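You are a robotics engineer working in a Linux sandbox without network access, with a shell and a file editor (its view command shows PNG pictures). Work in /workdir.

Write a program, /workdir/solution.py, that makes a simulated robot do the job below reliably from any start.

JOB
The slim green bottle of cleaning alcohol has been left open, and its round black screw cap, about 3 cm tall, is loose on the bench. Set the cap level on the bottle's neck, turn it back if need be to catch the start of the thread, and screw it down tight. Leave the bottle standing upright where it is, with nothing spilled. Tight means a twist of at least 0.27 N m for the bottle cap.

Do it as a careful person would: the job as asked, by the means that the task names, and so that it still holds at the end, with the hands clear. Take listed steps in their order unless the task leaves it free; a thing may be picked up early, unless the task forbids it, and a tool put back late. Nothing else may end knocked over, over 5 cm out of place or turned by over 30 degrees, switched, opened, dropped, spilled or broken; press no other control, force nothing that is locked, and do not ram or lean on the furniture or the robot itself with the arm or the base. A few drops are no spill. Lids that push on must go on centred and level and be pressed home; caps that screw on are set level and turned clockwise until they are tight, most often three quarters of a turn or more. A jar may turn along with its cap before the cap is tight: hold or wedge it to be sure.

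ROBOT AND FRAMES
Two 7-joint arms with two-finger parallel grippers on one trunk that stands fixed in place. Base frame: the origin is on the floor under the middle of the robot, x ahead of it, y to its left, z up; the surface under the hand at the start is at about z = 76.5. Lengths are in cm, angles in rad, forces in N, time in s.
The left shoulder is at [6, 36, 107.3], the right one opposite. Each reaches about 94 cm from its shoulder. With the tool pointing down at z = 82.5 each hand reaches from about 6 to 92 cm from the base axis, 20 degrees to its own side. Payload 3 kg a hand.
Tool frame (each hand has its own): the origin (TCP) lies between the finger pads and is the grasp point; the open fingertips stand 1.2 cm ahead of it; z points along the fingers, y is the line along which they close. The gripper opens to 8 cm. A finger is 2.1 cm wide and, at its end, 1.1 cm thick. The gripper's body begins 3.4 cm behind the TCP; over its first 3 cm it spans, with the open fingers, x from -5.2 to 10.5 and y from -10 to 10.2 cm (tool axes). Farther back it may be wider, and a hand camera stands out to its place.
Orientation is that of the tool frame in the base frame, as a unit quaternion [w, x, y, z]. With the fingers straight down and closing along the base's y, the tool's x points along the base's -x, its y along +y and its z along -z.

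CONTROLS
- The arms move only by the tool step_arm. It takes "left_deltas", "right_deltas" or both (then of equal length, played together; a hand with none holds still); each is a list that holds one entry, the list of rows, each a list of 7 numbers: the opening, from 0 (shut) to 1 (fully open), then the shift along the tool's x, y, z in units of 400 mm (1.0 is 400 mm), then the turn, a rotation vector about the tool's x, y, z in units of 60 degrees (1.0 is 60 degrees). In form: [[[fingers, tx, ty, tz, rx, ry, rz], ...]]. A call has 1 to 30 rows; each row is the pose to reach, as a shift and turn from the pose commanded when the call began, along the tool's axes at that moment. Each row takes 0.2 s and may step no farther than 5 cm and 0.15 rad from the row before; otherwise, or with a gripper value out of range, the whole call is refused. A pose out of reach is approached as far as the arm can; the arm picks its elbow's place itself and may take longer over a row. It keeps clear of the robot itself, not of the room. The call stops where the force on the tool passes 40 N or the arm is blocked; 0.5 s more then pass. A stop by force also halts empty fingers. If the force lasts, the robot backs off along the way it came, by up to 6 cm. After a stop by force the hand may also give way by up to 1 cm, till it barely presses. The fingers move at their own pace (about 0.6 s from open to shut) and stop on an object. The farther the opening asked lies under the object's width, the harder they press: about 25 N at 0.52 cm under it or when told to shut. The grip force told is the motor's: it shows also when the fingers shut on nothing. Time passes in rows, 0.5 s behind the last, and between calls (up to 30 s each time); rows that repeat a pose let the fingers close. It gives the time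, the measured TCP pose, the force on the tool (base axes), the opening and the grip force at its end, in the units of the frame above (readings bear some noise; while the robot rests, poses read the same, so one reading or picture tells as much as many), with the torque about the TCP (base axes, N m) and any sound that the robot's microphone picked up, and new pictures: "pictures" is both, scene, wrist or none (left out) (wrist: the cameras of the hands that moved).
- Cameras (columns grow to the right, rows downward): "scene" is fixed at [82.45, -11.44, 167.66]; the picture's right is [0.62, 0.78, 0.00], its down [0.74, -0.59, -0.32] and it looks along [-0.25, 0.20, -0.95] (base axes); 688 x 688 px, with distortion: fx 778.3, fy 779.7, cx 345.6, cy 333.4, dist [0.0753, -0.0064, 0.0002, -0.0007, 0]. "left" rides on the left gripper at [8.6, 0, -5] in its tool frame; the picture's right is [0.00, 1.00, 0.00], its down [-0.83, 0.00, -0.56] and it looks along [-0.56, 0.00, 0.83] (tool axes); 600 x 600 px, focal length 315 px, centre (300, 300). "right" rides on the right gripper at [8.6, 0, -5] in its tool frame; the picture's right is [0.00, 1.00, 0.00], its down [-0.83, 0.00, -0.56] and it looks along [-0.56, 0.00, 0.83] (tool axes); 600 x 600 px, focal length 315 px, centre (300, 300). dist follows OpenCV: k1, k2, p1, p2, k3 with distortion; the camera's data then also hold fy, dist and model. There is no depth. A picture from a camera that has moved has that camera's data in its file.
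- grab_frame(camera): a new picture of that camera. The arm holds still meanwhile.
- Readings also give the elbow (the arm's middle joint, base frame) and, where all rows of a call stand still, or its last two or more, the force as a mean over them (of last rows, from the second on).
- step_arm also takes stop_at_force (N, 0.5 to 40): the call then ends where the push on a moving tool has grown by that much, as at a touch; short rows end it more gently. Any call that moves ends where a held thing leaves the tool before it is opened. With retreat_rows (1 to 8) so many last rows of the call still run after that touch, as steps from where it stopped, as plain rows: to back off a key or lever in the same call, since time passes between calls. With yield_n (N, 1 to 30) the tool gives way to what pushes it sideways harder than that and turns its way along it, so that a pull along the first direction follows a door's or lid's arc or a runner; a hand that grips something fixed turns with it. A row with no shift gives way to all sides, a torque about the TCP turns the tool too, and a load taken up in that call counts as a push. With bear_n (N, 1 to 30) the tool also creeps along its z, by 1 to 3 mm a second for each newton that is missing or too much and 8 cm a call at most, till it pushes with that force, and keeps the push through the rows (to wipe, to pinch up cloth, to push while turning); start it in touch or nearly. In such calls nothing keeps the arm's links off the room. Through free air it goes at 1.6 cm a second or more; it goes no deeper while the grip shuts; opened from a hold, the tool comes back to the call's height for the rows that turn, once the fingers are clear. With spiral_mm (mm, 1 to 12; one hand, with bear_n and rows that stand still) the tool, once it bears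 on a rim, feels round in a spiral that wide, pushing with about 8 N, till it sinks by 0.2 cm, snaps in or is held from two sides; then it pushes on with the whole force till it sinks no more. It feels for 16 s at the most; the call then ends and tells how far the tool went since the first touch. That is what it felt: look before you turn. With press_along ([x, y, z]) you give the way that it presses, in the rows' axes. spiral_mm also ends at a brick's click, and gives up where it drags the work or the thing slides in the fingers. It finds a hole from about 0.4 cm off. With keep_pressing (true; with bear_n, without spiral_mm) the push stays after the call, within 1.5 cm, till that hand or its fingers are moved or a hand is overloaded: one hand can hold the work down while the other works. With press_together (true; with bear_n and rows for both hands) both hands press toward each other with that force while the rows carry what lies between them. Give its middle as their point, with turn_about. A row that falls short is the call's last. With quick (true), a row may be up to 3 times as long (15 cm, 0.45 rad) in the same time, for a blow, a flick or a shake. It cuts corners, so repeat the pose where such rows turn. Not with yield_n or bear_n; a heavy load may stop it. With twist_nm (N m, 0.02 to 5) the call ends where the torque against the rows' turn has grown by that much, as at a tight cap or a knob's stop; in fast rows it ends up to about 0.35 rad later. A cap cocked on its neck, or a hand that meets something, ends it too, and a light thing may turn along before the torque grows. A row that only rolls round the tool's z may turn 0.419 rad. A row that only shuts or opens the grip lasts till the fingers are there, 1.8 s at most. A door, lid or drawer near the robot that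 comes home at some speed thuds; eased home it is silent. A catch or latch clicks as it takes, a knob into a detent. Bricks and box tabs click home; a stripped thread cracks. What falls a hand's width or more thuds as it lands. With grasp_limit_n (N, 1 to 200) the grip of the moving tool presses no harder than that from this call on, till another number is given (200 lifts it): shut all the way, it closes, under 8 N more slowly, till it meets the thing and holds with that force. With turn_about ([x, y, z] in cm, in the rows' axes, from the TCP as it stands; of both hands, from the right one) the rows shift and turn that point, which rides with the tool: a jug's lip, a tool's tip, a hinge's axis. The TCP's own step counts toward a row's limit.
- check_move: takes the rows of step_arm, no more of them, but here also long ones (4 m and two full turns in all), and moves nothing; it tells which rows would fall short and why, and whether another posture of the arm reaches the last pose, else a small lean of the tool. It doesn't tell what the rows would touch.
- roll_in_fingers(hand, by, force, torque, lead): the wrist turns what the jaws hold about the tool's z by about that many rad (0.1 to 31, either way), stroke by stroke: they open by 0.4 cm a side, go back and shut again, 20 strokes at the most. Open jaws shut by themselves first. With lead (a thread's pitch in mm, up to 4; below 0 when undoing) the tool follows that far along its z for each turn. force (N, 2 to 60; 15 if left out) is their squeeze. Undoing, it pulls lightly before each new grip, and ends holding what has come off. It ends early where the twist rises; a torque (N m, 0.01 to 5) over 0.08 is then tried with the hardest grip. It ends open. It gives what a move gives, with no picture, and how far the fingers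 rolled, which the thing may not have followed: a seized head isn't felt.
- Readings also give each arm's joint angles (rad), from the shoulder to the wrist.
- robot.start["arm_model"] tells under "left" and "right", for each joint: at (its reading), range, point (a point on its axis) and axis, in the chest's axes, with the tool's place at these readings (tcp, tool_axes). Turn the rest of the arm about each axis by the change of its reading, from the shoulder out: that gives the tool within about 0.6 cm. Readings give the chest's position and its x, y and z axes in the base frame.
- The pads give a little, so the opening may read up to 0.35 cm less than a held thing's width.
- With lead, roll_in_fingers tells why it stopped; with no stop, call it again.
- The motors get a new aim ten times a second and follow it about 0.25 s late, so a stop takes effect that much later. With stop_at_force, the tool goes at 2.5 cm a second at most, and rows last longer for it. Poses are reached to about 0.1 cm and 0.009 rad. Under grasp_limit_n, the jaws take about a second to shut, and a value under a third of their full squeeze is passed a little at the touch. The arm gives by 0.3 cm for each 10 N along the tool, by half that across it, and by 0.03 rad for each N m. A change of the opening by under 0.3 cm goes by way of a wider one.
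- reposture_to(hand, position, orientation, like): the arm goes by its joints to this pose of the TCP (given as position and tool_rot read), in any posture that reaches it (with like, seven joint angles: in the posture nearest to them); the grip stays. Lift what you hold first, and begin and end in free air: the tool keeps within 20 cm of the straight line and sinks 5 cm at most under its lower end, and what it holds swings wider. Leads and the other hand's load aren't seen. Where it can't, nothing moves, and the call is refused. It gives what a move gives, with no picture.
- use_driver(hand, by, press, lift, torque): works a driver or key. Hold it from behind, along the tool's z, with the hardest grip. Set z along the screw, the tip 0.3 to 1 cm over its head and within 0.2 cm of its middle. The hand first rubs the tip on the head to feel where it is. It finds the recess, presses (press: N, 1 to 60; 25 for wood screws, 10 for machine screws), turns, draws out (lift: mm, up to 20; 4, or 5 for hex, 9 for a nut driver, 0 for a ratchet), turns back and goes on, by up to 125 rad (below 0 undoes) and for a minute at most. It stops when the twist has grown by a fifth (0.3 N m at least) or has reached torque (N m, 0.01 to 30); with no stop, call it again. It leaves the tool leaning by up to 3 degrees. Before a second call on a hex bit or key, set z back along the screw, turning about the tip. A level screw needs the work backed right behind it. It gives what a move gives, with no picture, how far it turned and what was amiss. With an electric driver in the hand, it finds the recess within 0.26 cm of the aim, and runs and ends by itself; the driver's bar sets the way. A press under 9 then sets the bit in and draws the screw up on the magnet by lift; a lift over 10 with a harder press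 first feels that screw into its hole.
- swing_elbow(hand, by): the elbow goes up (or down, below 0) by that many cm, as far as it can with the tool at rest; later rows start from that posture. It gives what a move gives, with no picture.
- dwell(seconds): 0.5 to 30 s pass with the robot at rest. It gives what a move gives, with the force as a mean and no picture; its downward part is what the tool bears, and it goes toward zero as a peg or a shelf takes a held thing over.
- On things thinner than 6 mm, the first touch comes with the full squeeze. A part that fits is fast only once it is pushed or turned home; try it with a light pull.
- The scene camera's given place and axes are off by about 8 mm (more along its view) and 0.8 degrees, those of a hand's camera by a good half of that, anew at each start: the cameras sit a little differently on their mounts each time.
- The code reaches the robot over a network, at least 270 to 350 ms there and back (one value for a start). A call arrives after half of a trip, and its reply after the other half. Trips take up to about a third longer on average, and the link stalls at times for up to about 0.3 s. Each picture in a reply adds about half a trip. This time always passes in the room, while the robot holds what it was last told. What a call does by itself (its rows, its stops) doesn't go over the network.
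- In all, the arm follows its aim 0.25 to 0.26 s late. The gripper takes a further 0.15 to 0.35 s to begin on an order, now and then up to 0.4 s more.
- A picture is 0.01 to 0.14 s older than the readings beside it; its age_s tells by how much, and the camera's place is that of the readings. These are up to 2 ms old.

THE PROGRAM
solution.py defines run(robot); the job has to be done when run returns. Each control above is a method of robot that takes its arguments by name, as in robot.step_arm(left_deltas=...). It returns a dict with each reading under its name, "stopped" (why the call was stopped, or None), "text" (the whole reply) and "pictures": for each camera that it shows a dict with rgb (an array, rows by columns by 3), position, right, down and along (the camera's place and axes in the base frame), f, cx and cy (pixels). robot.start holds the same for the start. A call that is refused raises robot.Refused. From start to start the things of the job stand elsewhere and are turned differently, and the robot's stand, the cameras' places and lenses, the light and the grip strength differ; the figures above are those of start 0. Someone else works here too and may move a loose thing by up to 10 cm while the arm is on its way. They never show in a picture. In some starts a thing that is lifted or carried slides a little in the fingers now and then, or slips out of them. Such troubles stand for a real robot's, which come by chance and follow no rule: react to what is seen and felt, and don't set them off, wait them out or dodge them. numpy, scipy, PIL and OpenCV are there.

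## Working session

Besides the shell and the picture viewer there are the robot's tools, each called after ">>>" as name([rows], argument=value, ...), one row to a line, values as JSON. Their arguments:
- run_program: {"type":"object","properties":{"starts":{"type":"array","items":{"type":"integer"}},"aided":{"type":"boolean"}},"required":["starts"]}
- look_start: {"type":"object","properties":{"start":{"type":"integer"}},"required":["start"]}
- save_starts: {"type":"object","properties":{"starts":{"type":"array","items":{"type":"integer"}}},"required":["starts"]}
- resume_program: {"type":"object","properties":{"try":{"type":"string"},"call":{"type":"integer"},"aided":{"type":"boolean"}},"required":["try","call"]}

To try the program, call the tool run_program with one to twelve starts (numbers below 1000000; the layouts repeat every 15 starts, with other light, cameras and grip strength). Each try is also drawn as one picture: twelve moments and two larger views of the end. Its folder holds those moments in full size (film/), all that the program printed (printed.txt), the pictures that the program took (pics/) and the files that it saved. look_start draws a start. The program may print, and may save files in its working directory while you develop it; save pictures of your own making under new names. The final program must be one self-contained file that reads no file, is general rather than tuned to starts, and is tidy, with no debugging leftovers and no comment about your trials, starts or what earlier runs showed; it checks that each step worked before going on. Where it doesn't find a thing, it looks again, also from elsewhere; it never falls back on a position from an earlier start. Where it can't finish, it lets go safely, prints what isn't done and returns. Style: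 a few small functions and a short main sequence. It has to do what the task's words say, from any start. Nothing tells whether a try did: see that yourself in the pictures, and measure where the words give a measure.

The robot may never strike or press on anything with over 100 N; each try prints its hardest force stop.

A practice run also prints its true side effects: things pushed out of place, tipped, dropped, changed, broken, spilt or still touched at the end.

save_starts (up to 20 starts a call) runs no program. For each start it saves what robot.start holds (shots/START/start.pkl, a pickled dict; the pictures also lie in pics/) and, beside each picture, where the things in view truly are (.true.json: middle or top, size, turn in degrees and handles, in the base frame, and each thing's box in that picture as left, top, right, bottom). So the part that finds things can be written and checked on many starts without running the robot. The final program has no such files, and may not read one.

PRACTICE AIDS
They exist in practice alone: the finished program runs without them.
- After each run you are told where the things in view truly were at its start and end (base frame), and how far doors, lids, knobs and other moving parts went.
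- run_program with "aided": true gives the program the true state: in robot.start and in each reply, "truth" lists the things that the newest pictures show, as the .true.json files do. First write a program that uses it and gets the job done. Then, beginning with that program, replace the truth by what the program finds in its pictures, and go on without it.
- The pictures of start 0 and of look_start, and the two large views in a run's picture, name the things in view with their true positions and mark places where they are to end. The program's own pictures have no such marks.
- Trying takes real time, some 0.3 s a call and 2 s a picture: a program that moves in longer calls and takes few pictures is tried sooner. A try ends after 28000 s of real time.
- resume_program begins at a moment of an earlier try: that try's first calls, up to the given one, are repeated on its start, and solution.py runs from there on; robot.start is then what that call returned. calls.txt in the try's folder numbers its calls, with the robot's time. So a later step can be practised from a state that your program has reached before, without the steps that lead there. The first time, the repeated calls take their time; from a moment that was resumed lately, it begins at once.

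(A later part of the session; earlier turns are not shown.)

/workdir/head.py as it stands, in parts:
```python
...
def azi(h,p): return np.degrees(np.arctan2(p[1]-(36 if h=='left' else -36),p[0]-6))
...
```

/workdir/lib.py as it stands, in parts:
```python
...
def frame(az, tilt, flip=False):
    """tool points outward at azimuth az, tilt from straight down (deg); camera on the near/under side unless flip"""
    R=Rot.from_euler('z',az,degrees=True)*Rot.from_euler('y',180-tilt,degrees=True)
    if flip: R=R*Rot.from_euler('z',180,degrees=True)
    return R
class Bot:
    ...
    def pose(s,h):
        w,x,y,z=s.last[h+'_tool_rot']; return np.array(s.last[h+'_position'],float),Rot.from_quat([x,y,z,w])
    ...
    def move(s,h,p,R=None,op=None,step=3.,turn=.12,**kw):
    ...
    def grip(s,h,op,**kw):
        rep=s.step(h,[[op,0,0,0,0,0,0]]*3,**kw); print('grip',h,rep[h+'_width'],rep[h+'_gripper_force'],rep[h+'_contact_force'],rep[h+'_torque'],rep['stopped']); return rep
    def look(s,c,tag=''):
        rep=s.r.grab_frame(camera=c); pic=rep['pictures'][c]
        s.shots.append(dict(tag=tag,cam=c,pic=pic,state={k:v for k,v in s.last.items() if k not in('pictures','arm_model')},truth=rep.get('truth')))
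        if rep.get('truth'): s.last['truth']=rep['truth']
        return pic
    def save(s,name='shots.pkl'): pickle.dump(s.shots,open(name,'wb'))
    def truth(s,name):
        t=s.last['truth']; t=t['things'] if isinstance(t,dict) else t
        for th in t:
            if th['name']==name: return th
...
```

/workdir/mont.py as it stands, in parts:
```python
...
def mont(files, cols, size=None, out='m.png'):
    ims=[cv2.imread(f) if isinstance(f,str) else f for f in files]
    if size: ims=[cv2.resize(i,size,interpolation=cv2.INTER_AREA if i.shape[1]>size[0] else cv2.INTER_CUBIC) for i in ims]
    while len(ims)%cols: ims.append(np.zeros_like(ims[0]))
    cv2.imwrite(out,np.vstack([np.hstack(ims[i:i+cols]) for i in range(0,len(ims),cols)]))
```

```bash
cd /workdir; ls; cat lib.py; cat head.py; cat solution.py | tail -80; ls runs; ls runs/011_start8
```

```text
__pycache__
head.py
lib.py
mont.py
ov.py
ov2.py
pics
runs
shots
solution.py
start0
t1.py
t2.py
v
import numpy as np, pickle
np.set_printoptions(precision=2,suppress=True,linewidth=170)
from scipy.spatial.transform import Rotation as Rot
UP=np.array([0,0,1.])
def frame(az, tilt, flip=False):
    """tool points outward at azimuth az, tilt from straight down (deg); camera on the near/under side unless flip"""
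    R=Rot.from_euler('z',az,degrees=True)*Rot.from_euler('y',180-tilt,degrees=True)
    if flip: R=R*Rot.from_euler('z',180,degrees=True)
    return R
class Bot:
    def __init__(s,robot):
        s.r=robot; s.last=dict(robot.start); s.open={h:min(1,robot.start[h+'_width']/8) for h in('left','right')}; s.n=0; s.shots=[]
    def take(s,rep):
        s.last.update(rep); return rep
    def pose(s,h):
        w,x,y,z=s.last[h+'_tool_rot']; return np.array(s.last[h+'_position'],float),Rot.from_quat([x,y,z,w])
    def rows(s,h,p,R,op,step=3.,turn=.12,n=None):
        p0,R0=s.pose(h); d=R0.inv().apply(np.array(p)-p0); w=(R0.inv()*R).as_rotvec()
        n=n or max(1,int(np.ceil(max(np.linalg.norm(d)/step,np.linalg.norm(w)/turn))))
        return [[op,*(d*k/n/40),*(w*k/n/(np.pi/3))] for k in range(1,n+1)]
    def step(s,h,rows,**kw):
        rows=[[float(v) for v in r] for r in rows]
        s.open[h]=rows[-1][0]
        return s.take(s.r.step_arm(**{h+'_deltas':[rows]},**kw))
    def move(s,h,p,R=None,op=None,step=3.,turn=.12,**kw):
        R=R or s.pose(h)[1]; op=s.open[h] if op is None else op
        while True:
            rows=s.rows(h,p,R,op,step,turn)
            rep=s.step(h,rows[:30],**kw)
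            if len(rows)<=30 or rep['stopped']: break
        q,Q=s.pose(h)
        print(f"move {h} to {np.round(p,2)} err {np.round(q-p,2)} rot {(Q*R.inv()).magnitude():.3f} F {rep[h+'_contact_force']} T {rep[h+'_torque']} w {rep[h+'_width']} stop {rep['stopped']} J {rep[h+'_joint angles']}")
        extra=[l for l in rep['text'].split('\n') if 'out of reach' in l]
        if extra: print('   NOTE',extra)
        return rep
    def grip(s,h,op,**kw):
        rep=s.step(h,[[op,0,0,0,0,0,0]]*3,**kw); print('grip',h,rep[h+'_width'],rep[h+'_gripper_force'],rep[h+'_contact_force'],rep[h+'_torque'],rep['stopped']); return rep
    def look(s,c,tag=''):
        rep=s.r.grab_frame(camera=c); pic=rep['pictures'][c]
        s.shots.append(dict(tag=tag,cam=c,pic=pic,state={k:v for k,v in s.last.items() if k not in('pictures','arm_model')},truth=rep.get('truth')))
        if rep.get('truth'): s.last['truth']=rep['truth']
        return pic
    def save(s,name='shots.pkl'): pickle.dump(s.shots,open(name,'wb'))
    def truth(s,name):
        t=s.last['truth']; t=t['things'] if isinstance(t,dict) else t
        for th in t:
            if th['name']==name: return th
from scipy.optimize import least_squares
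class Arm:
    def __init__(s,start,h):
        m=start['arm_model'][h]; s.at=np.array(m['at']); s.rng=np.array(m['range']); s.pt=np.array(m['point'])+start['chest position']
        s.ax=np.array(m['axis']); s.ax/=np.linalg.norm(s.ax,axis=1)[:,None]; s.tcp=np.array(m['tcp'])+start['chest position']; s.R=Rot.from_matrix(np.array(m['tool_axes']).T)
    def fk(s,q,full=False):
        M=Rot.from_rotvec(s.ax*(q-s.at)[:,None]).as_matrix(); A=np.eye(3); t=np.zeros(3); pts=[]
        for Mi,p in zip(M,s.pt):
            pts.append(A@p+t); t=t+A@(p-Mi@p); A=A@Mi
        P=A@s.tcp+t; R=Rot.from_matrix(A)*s.R
        return (P,R,np.array(pts)) if full else (P,R)
    def ik(s,p,R,q0,w=.02):
        def f(q):
            P,Q=s.fk(q); return np.r_[P-p,20*(Q*R.inv()).as_rotvec(),w*(q-q0)]
        r=least_squares(f,np.clip(q0,s.rng[:,0]+.06,s.rng[:,1]-.06),bounds=(s.rng[:,0]+.05,s.rng[:,1]-.05),max_nfev=60)
        return r.x,np.linalg.norm(r.fun[:6])
import sys; sys.path.insert(0,'/workdir')
from lib import *
def st(b,tag,rep,pic=True):
    c=o=None
    if pic: b.look('right',tag); c=b.truth('bottle cap'); o=b.truth('alcohol bottle')
    h='left'
    print(tag,'P',rep[h+'_position'],'yaw %.1f'%b.pose(h)[1].as_euler('xyz',degrees=True)[2],'F',rep.get(h+'_mean force',rep[h+'_contact_force']),'T',rep[h+'_torque'],'w',rep[h+'_width'],(rep['stopped'] or '')[:90],'| cap',c and (c['centre'],c['yaw'],c['tilt']),'bot',o and (o['centre'],o['yaw'],o['tilt']))
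    extra=[l for l in rep['text'].split('\n') if not l.startswith(('left_','right_','chest','t:','left joints','right joints','stopped'))]
    if extra: print('   ',extra)
import re
def chk(b,h,p,R,n=20):
    rows=b.rows(h,p,R,b.open[h],n=n)
    return b.r.check_move(**{h+'_deltas':[[[float(v) for v in r] for r in rows]]})['text']
def repost(b,h,p,R,like):
    q=R.as_quat()
    try:
        rep=b.take(b.r.reposture_to(hand=h,position=[float(v) for v in p],orientation=[float(v) for v in (q[3],*q[:3])],like=[float(v) for v in like])); print('repost',rep[h+'_joint angles'],rep[h+'_position'],rep['stopped'],rep['t'])
    except b.r.Refused as e: print(e)
def azi(h,p): return np.degrees(np.arctan2(p[1]-(36 if h=='left' else -36),p[0]-6))
def hd(a): return np.array([np.cos(np.radians(a)),np.sin(np.radians(a)),0])
def goto(b,h,p,R,seed):
    q,e=Arm(b.r.start if 'arm_model' in b.r.start else pickle.load(open('/workdir/shots/0/start.pkl','rb')),h).ik(np.array(p,float),R,np.array(seed,float)); print('ik',q,e); repost(b,h,p,R,q)
import sys; sys.path.insert(0,'/workdir')
from lib import *
def st(b,tag,rep,pic=True):
    c=o=None
    if pic: b.look('right',tag); c=b.truth('bottle cap'); o=b.truth('alcohol bottle')
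    h='left'
    print(tag,'P',rep[h+'_position'],'yaw %.1f'%b.pose(h)[1].as_euler('xyz',degrees=True)[2],'F',rep.get(h+'_mean force',rep[h+'_contact_force']),'T',rep[h+'_torque'],'w',rep[h+'_width'],(rep['stopped'] or '')[:90],'| cap',c and (c['centre'],c['yaw'],c['tilt']),'bot',o and (o['centre'],o['yaw'],o['tilt']))
    extra=[l for l in rep['text'].split('\n') if not l.startswith(('left_','right_','chest','t:','left joints','right joints','stopped'))]
    if extra: print('   ',extra)
import re
def chk(b,h,p,R,n=20):
    rows=b.rows(h,p,R,b.open[h],n=n)
    return b.r.check_move(**{h+'_deltas':[[[float(v) for v in r] for r in rows]]})['text']
def repost(b,h,p,R,like):
    q=R.as_quat()
    try:
        rep=b.take(b.r.reposture_to(hand=h,position=[float(v) for v in p],orientation=[float(v) for v in (q[3],*q[:3])],like=[float(v) for v in like])); print('repost',rep[h+'_joint angles'],rep[h+'_position'],rep['stopped'],rep['t'])
    except b.r.Refused as e: print(e)
def azi(h,p): return np.degrees(np.arctan2(p[1]-(36 if h=='left' else -36),p[0]-6))
def hd(a): return np.array([np.cos(np.radians(a)),np.sin(np.radians(a)),0])
def goto(b,h,p,R,seed):
    q,e=Arm(b.r.start if 'arm_model' in b.r.start else pickle.load(open('/workdir/shots/0/start.pkl','rb')),h).ik(np.array(p,float),R,np.array(seed,float)); print('ik',q,e); repost(b,h,p,R,q)
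def run(robot):
    b=Bot(robot)
    bot=np.array(b.truth('alcohol bottle')['centre'])
    b.move('left',[60,20,100],frame(0,0)); b.look('left','survey')
    cap=np.array(b.truth('bottle cap')['centre']); print(cap,bot)
    b.move('right',[50,-25,108],frame(20,30)); b.look('right','survey')
    for a,d,z in ((-10,10,90),(20,10,89),(50,14,88)):
        p=bot-d*hd(a); p[2]=z
        if a==-10: b.move('left',[55,32,104]); b.move('right',p+[0,0,10],frame(a,45))
        b.move('right',p,frame(a,45)); b.look('right','neck')
    b.move('right',p-4*hd(50)+[0,0,1]); b.look('right','neck')
    a=azi('left',cap)+10
    b.move('left',[cap[0],cap[1],100],frame(-90,0))
    b.move('left',[cap[0],cap[1],95],frame(a,45,True)); b.look('left','cap')
    b.move('left',[cap[0],cap[1],82],frame(a,45,True),op=.7); b.look('left','cap')
    cap=np.array(b.truth('bottle cap')['centre']); print(cap)
    b.move('left',[cap[0],cap[1],77.3],frame(a,45,True),step=1,stop_at_force=5); b.look('left','cap')
    b.grip('left',0); b.look('left','held'); print(b.truth('bottle cap'))
    b.move('left',[cap[0],cap[1],96]); print(b.last['left_width'])
    a=azi('left',bot)+8
    b.move('left',[bot[0],bot[1],97],frame(a,45,True)); b.look('left','held'); b.look('scene')
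    rep=b.move('left',[bot[0],bot[1],95],frame(a,45,True)); st(b,'above',rep)
    p,R=b.pose('left')
    for sgn in (-1,-1,-1,1,1,1,-1,-1,-1):
        rep=b.step('left',[[0,*(R.inv().apply([0,0,.3*sgn])/40),0,0,0]]*2); print(sgn,b.pose('left')[0]-p,(b.pose('left')[1]*R.inv()).as_rotvec()*1000)
    for k in range(3):
        rep=b.step('left',[[0,0,0,0,0,0,0]]*2); print(0,b.pose('left')[0]-p,(b.pose('left')[1]*R.inv()).as_rotvec()*1000)
    st(b,'above',rep)
    b.save()
002_start1
003_start1
004_start1
005_start1
006_start1
007_start1
008_start1
009_start1
010_start1
011_start8
calls.txt
film
film.png
pics
printed.txt
shots.pkl
solution.py
```

View /workdir/runs/011_start8/film.png

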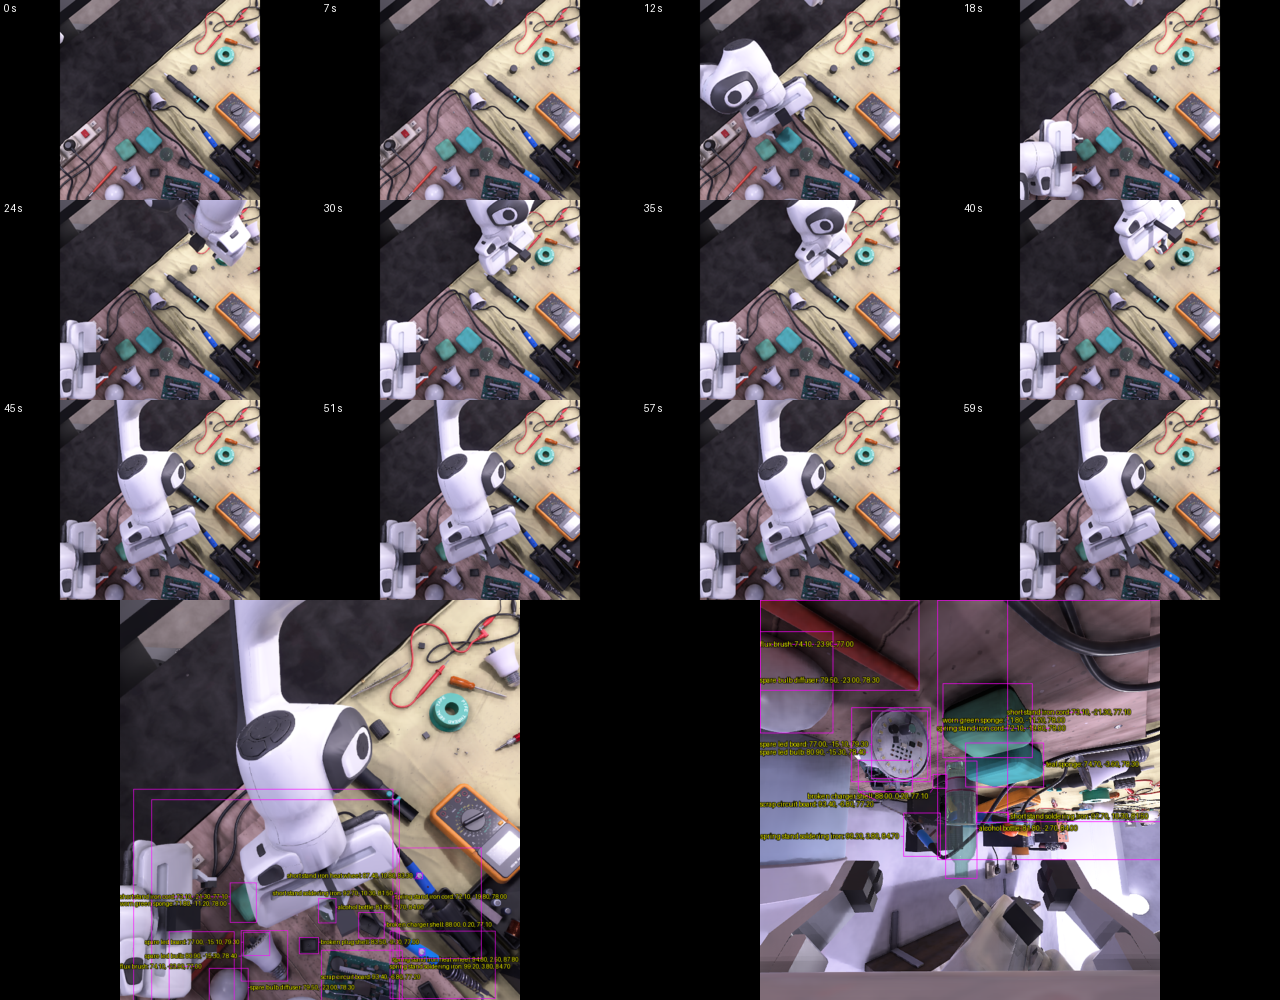

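```bash
cd /workdir; cat runs/011_start8/printed.txt | cut -c1-260; cat runs/011_start8/calls.txt | cut -c1-150; python -c "
import pickle,cv2
from mont import mont
S=pickle.load(open('runs/011_start8/shots.pkl','rb'))
print([(s['tag'],s['cam']) for s in S])
mont([s['pic']['rgb'][...,::-1] for s in S[:12]],4,450,'v/a.png')
"; cat mont.py
```

```text
move left to [ 60  20 100] err [ 0.02 -0.05 -0.05] rot 0.003 F [0.1, -0.3, 0.0] T [0.01, -0.01, 0.0] w 8.02 stop None J [0.133, 0.127, 0.161, 2.101, -0.026, 0.915, 0.305]
[67.  25.  76.5] [81.8 -2.7 84. ]
move right to [ 50 -25 108] err [0.04 0.06 0.07] rot 0.004 F [0.5, -0.7, 0.4] T [-0.04, -0.01, 0.03] w 7.99 stop None J [0.37, -0.499, -0.14, 2.735, -0.009, 0.379, -0.113]
move left to [ 55  32 104] err [-0.11 -0.05  0.03] rot 0.003 F [1.3, 0.0, -0.9] T [0.03, 0.02, -0.02] w 8.02 stop None J [0.024, -0.134, 0.056, 2.309, 0.01, 0.965, 0.073]
move right to [ 71.95  -0.96 100.  ] err [-0.11  0.05  0.05] rot 0.006 F [-0.3, 0.2, 1.0] T [0.0, 0.03, 0.04] w 7.99 stop None J [0.225, 0.52, 0.365, 1.714, -1.269, 0.658, 1.628]
move right to [71.95 -0.96 90.  ] err [ 0.07 -0.13 -0.12] rot 0.007 F [0.2, 0.1, 0.7] T [-0.01, -0.03, 0.02] w 7.99 stop None J [0.295, 0.682, 0.267, 1.681, -1.473, 0.592, 1.84]
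move right to [72.4  -6.12 89.  ] err [-0.02  0.07  0.05] rot 0.008 F [0.4, 0.2, 0.9] T [-0.03, 0.0, 0.01] w 7.99 stop None J [0.122, 0.698, 0.211, 1.688, -1.843, 0.051, 1.7]
move right to [ 72.8  -13.42  88.  ] err [ 0.03  0.05 -0.07] rot 0.004 F [0.5, -0.1, -0.3] T [0.0, -0.03, 0.0] w 7.99 stop None J [-0.068, 0.892, 0.218, 1.408, -2.175, -0.48, 1.501]
move right to [ 70.23 -16.49  89.  ] err [ 0.   -0.12 -0.03] rot 0.000 F [-0.9, 0.2, 0.5] T [0.01, -0.01, 0.0] w 7.99 stop None J [-0.25, 0.808, 0.365, 1.599, -2.185, -0.426, 1.393]
move left to [ 67.  25. 100.] err [0.   0.   0.02] rot 0.005 F [-0.4, -0.4, 0.7] T [0.0, -0.03, 0.0] w 8.02 stop None J [0.044, 0.288, 0.145, 1.878, -0.051, 0.983, -1.36]
move left to [67. 25. 95.] err [ 0.08 -0.06  0.05] rot 0.012 F [-0.7, 0.3, 0.4] T [-0.01, -0.01, 0.01] w 8.02 stop None J [0.133, 0.304, -0.061, 2.068, -2.115, 0.047, -0.956]
move left to [67. 25. 82.] err [-0.2   0.18 -0.01] rot 0.008 F [0.0, -0.7, -0.5] T [-0.01, 0.04, -0.02] w 5.61 stop None J [-0.04, 0.574, 0.173, 1.997, -2.531, 0.248, -0.59]
[67.  25.  76.5]
move left to [67.  25.  77.3] err [ 0.06 -0.11 -0.06] rot 0.003 F [0.7, -0.6, -0.3] T [0.0, -0.01, 0.02] w 5.61 stop None J [-0.066, 0.693, 0.215, 1.951, -2.615, 0.326, -0.531]
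grip left 2.41 25.1 [-0.3, -0.2, -0.1] [-0.02, 0.01, 0.01] None
{'name': 'bottle cap', 'centre': [67.0, 24.9, 76.5], 'size': [2.5, 2.5, 3.0], 'yaw': -90.0, 'tilt': 1, 'foot_top_z': [75.0, 78.0]}
move left to [67. 25. 96.] err [ 0.    0.02 -0.04] rot 0.005 F [0.1, 0.5, 0.0] T [-0.03, -0.02, -0.01] w 0.03 stop None J [0.161, 0.288, -0.106, 2.08, -2.016, 0.01, -1.07]
0.03
move left to [81.8 -2.7 97. ] err [-14.72  27.51  -0.91] rot 0.318 F [0.5, -2.2, -0.2] T [0.06, 0.05, 0.03] w 0.03 stop stopped in row 1 (left hand): the held thing left the tool; the commanded pose is now the measured one J [0.155, 0.286, -0.099, 2.077, -2.02
move left to [81.8 -2.7 95. ] err [ 0.05  0.16 -0.08] rot 0.008 F [-1.0, 0.0, 0.7] T [0.01, 0.01, 0.0] w 0.03 stop None J [0.209, 0.908, 0.309, 1.304, -1.002, 0.264, -2.272]
above P [81.85, -2.54, 94.92] yaw -18.5 F [-1.0, 0.0, 0.7] T [0.01, 0.01, 0.0] w 0.03  | cap None bot ([81.8, -2.7, 84.0], -164.0, 0)
-1 [ 0.02  0.05 -0.27] [-2.12 -1.53 -0.63]
-1 [ 0.03  0.05 -0.57] [-2.12 -1.53 -0.63]
-1 [ 0.03  0.06 -0.85] [-2.12 -1.53 -0.63]
1 [ 0.03  0.08 -0.58] [-2.12 -1.53 -0.63]
1 [ 0.04  0.08 -0.26] [-2.12 -1.53 -0.63]
1 [0.02 0.06 0.05] [-2.12 -1.53 -0.63]
-1 [ 0.03  0.08 -0.21] [-2.12 -1.53 -0.63]
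-1 [ 0.04  0.1  -0.52] [-2.12 -1.53 -0.63]
-1 [ 0.03  0.08 -0.81] [-2.12 -1.53 -0.63]
0 [ 0.03  0.09 -0.82] [-2.12 -1.53 -0.63]
0 [ 0.03  0.09 -0.81] [-2.12 -1.53 -0.63]
0 [ 0.03  0.09 -0.82] [-2.12 -1.53 -0.63]
above P [81.88, -2.45, 94.1] yaw -18.4 F [0.0, -0.12, 0.26] T [0.01, 0.02, 0.01] w 0.03  | cap None bot ([81.8, -2.7, 84.0], -164.0, 0)
1 1.9 s step_arm
2 2.3 s grab_frame
3 4.5 s step_arm
4 4.8 s grab_frame
5 6.7 s step_arm
6 9.9 s step_arm
7 11.6 s step_arm
8 11.9 s grab_frame
9 13.9 s step_arm
10 14.2 s grab_frame
11 17.0 s step_arm
12 17.3 s grab_frame
13 19.4 s step_arm
14 19.7 s grab_frame
15 23.5 s step_arm
16 27.3 s step_arm
17 27.6 s grab_frame
18 29.8 s step_arm
19 30.1 s grab_frame
20 33.0 s step_arm
21 33.3 s grab_frame
22 35.3 s step_arm
23 35.6 s grab_frame
24 38.0 s step_arm
25 39.0 s step_arm
26 39.3 s grab_frame
27 39.8 s grab_frame
28 43.2 s step_arm
29 43.5 s grab_frame
30 44.8 s step_arm
31 46.1 s step_arm
32 47.3 s step_arm
33 48.6 s step_arm
34 49.8 s step_arm
35 51.0 s step_arm
36 52.2 s step_arm
37 53.4 s step_arm
38 54.7 s step_arm
39 55.9 s step_arm
40 57.1 s step_arm
41 58.3 s step_arm
42 58.7 s grab_frame
[('survey', 'left'), ('survey', 'right'), ('neck', 'right'), ('neck', 'right'), ('neck', 'right'), ('neck', 'right'), ('cap', 'left'), ('cap', 'left'), ('cap', 'left'), ('held', 'left'), ('held', 'left'), ('', 'scene'), ('above', 'right'), ('above', 'right')]
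import cv2, numpy as np, sys
def mont(files, cols, size=None, out='m.png'):
    ims=[cv2.imread(f) if isinstance(f,str) else f for f in files]
    if size: ims=[cv2.resize(i,size,interpolation=cv2.INTER_AREA if i.shape[1]>size[0] else cv2.INTER_CUBIC) for i in ims]
    while len(ims)%cols: ims.append(np.zeros_like(ims[0]))
    cv2.imwrite(out,np.vstack([np.hstack(ims[i:i+cols]) for i in range(0,len(ims),cols)]))Traceback (most recent call last):
  File "<string>", line 6, in <module>
    mont([s['pic']['rgb'][...,::-1] for s in S[:12]],4,450,'v/a.png')
    ~~~~^^^^^^^^^^^^^^^^^^^^^^^^^^^^^^^^^^^^^^^^^^^^^^^^^^^^^^^^^^^^^
  File "/workdir/mont.py", line 4, in mont
    if size: ims=[cv2.resize(i,size,interpolation=cv2.INTER_AREA if i.shape[1]>size[0] else cv2.INTER_CUBIC) for i in ims]
                                                                               ~~~~^^^
TypeError: 'int' object is not subscriptable
```

View /workdir/v/a.png

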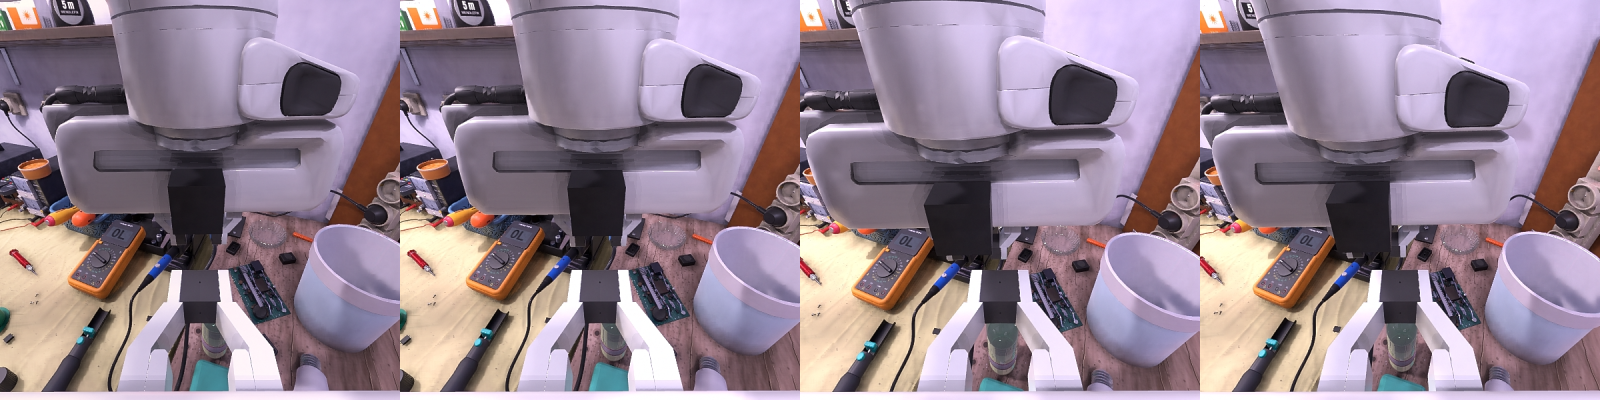

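```bash
cd /workdir; python -c "
import pickle,cv2
from mont import mont
S=pickle.load(open('runs/011_start8/shots.pkl','rb'))
mont([s['pic']['rgb'][...,::-1] for s in S[:12]],4,(450,450),'v/a.png')
"
```

```text
(no output)
```

View /workdir/v/a.png

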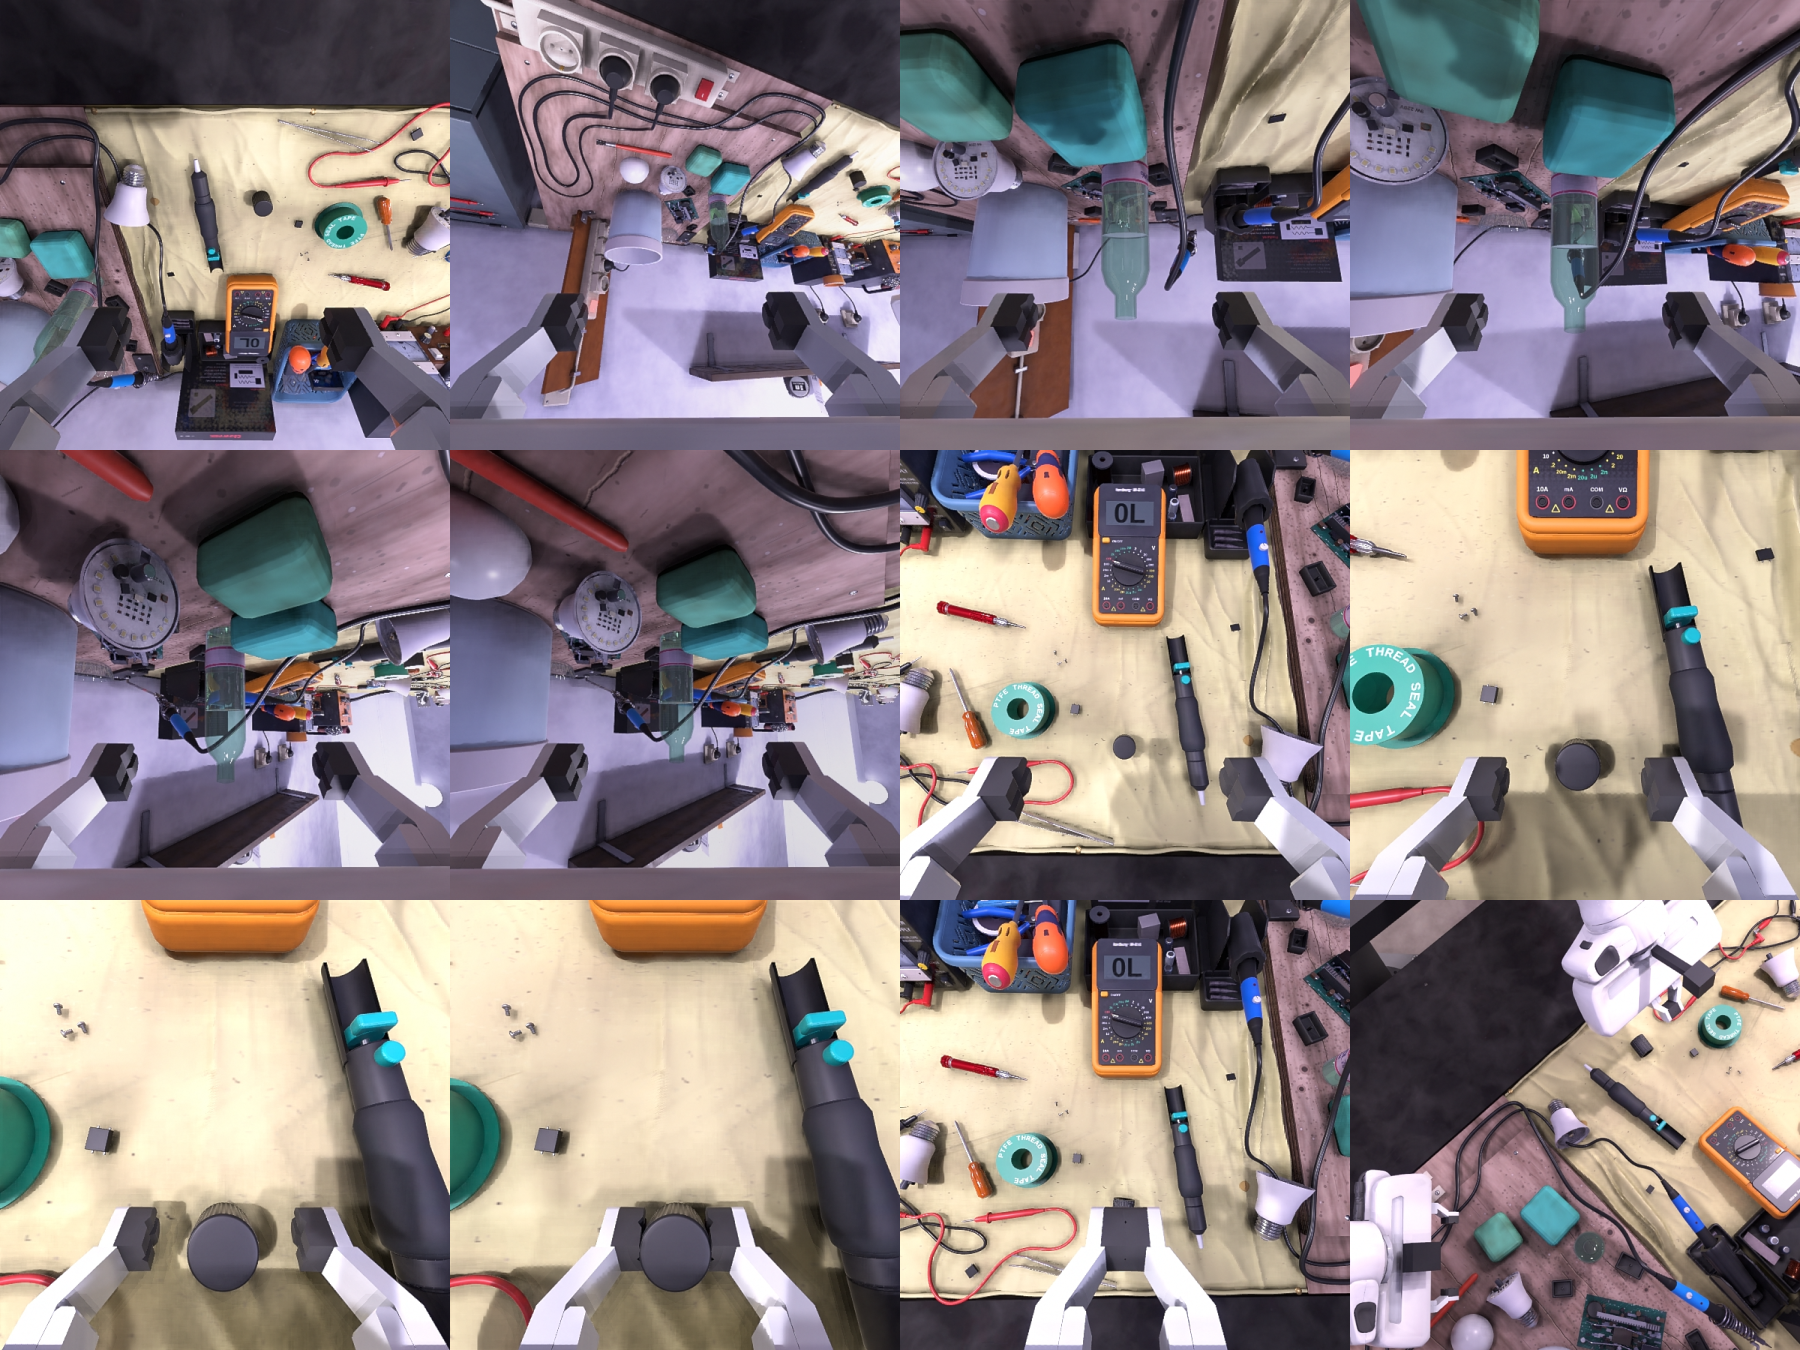

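```bash
cd /workdir; cat head.py > solution.py; cat >> solution.py <<'EOF'
import io,contextlib
def run(robot):
    b=Bot(robot); log=[]
    def note(tag,cam='left'):
        b.look(cam,tag); c=b.truth('bottle cap'); o=b.truth('alcohol bottle')
        log.append(f"{tag} t{b.last['t']} w{b.last['left_width']} g{b.last['left_gripper_force']} {(b.last.get('stopped') or '')[:60]} cap {c and (c['centre'],c['tilt'])} bot {o and o['centre']} "+' '.join(l for l in b.last.get('text','').split('\n') if 'sound' in l or 'thud' in l))
    with contextlib.redirect_stdout(io.StringIO()):
        bot=np.array(b.truth('alcohol bottle')['centre'])
        b.move('left',[60,20,100],frame(-90,0)); note('survey')
        cap=np.array(b.truth('bottle cap')['centre'])
        a=azi('left',cap)+10
        b.move('left',[cap[0],cap[1],95],frame(a,35,True)); note('hi')
        cap=np.array(b.truth('bottle cap')['centre'])
        b.move('left',[cap[0],cap[1],82],frame(a,35,True),op=.7); note('lo')
        cap=np.array(b.truth('bottle cap')['centre'])
        b.move('left',[cap[0],cap[1],77.3],frame(a,35,True),step=1,stop_at_force=5)
        b.grip('left',0); note('held')
        for z in (80,85,96):
            b.move('left',[cap[0],cap[1],z]); note('z%d'%z)
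        a=azi('left',bot)+8
        if b.last['left_width']>1:
            b.move('left',[bot[0],bot[1],97],frame(a,35,True)); note('over')
            b.move('left',[bot[0],bot[1],95],frame(a,35,True)); note('over')
            log.append(str(b.pose('left')[0])+str(b.last['left_joint angles']))
    print('\n'.join(log)); b.save()
EOF
```

```text
(no output)
```

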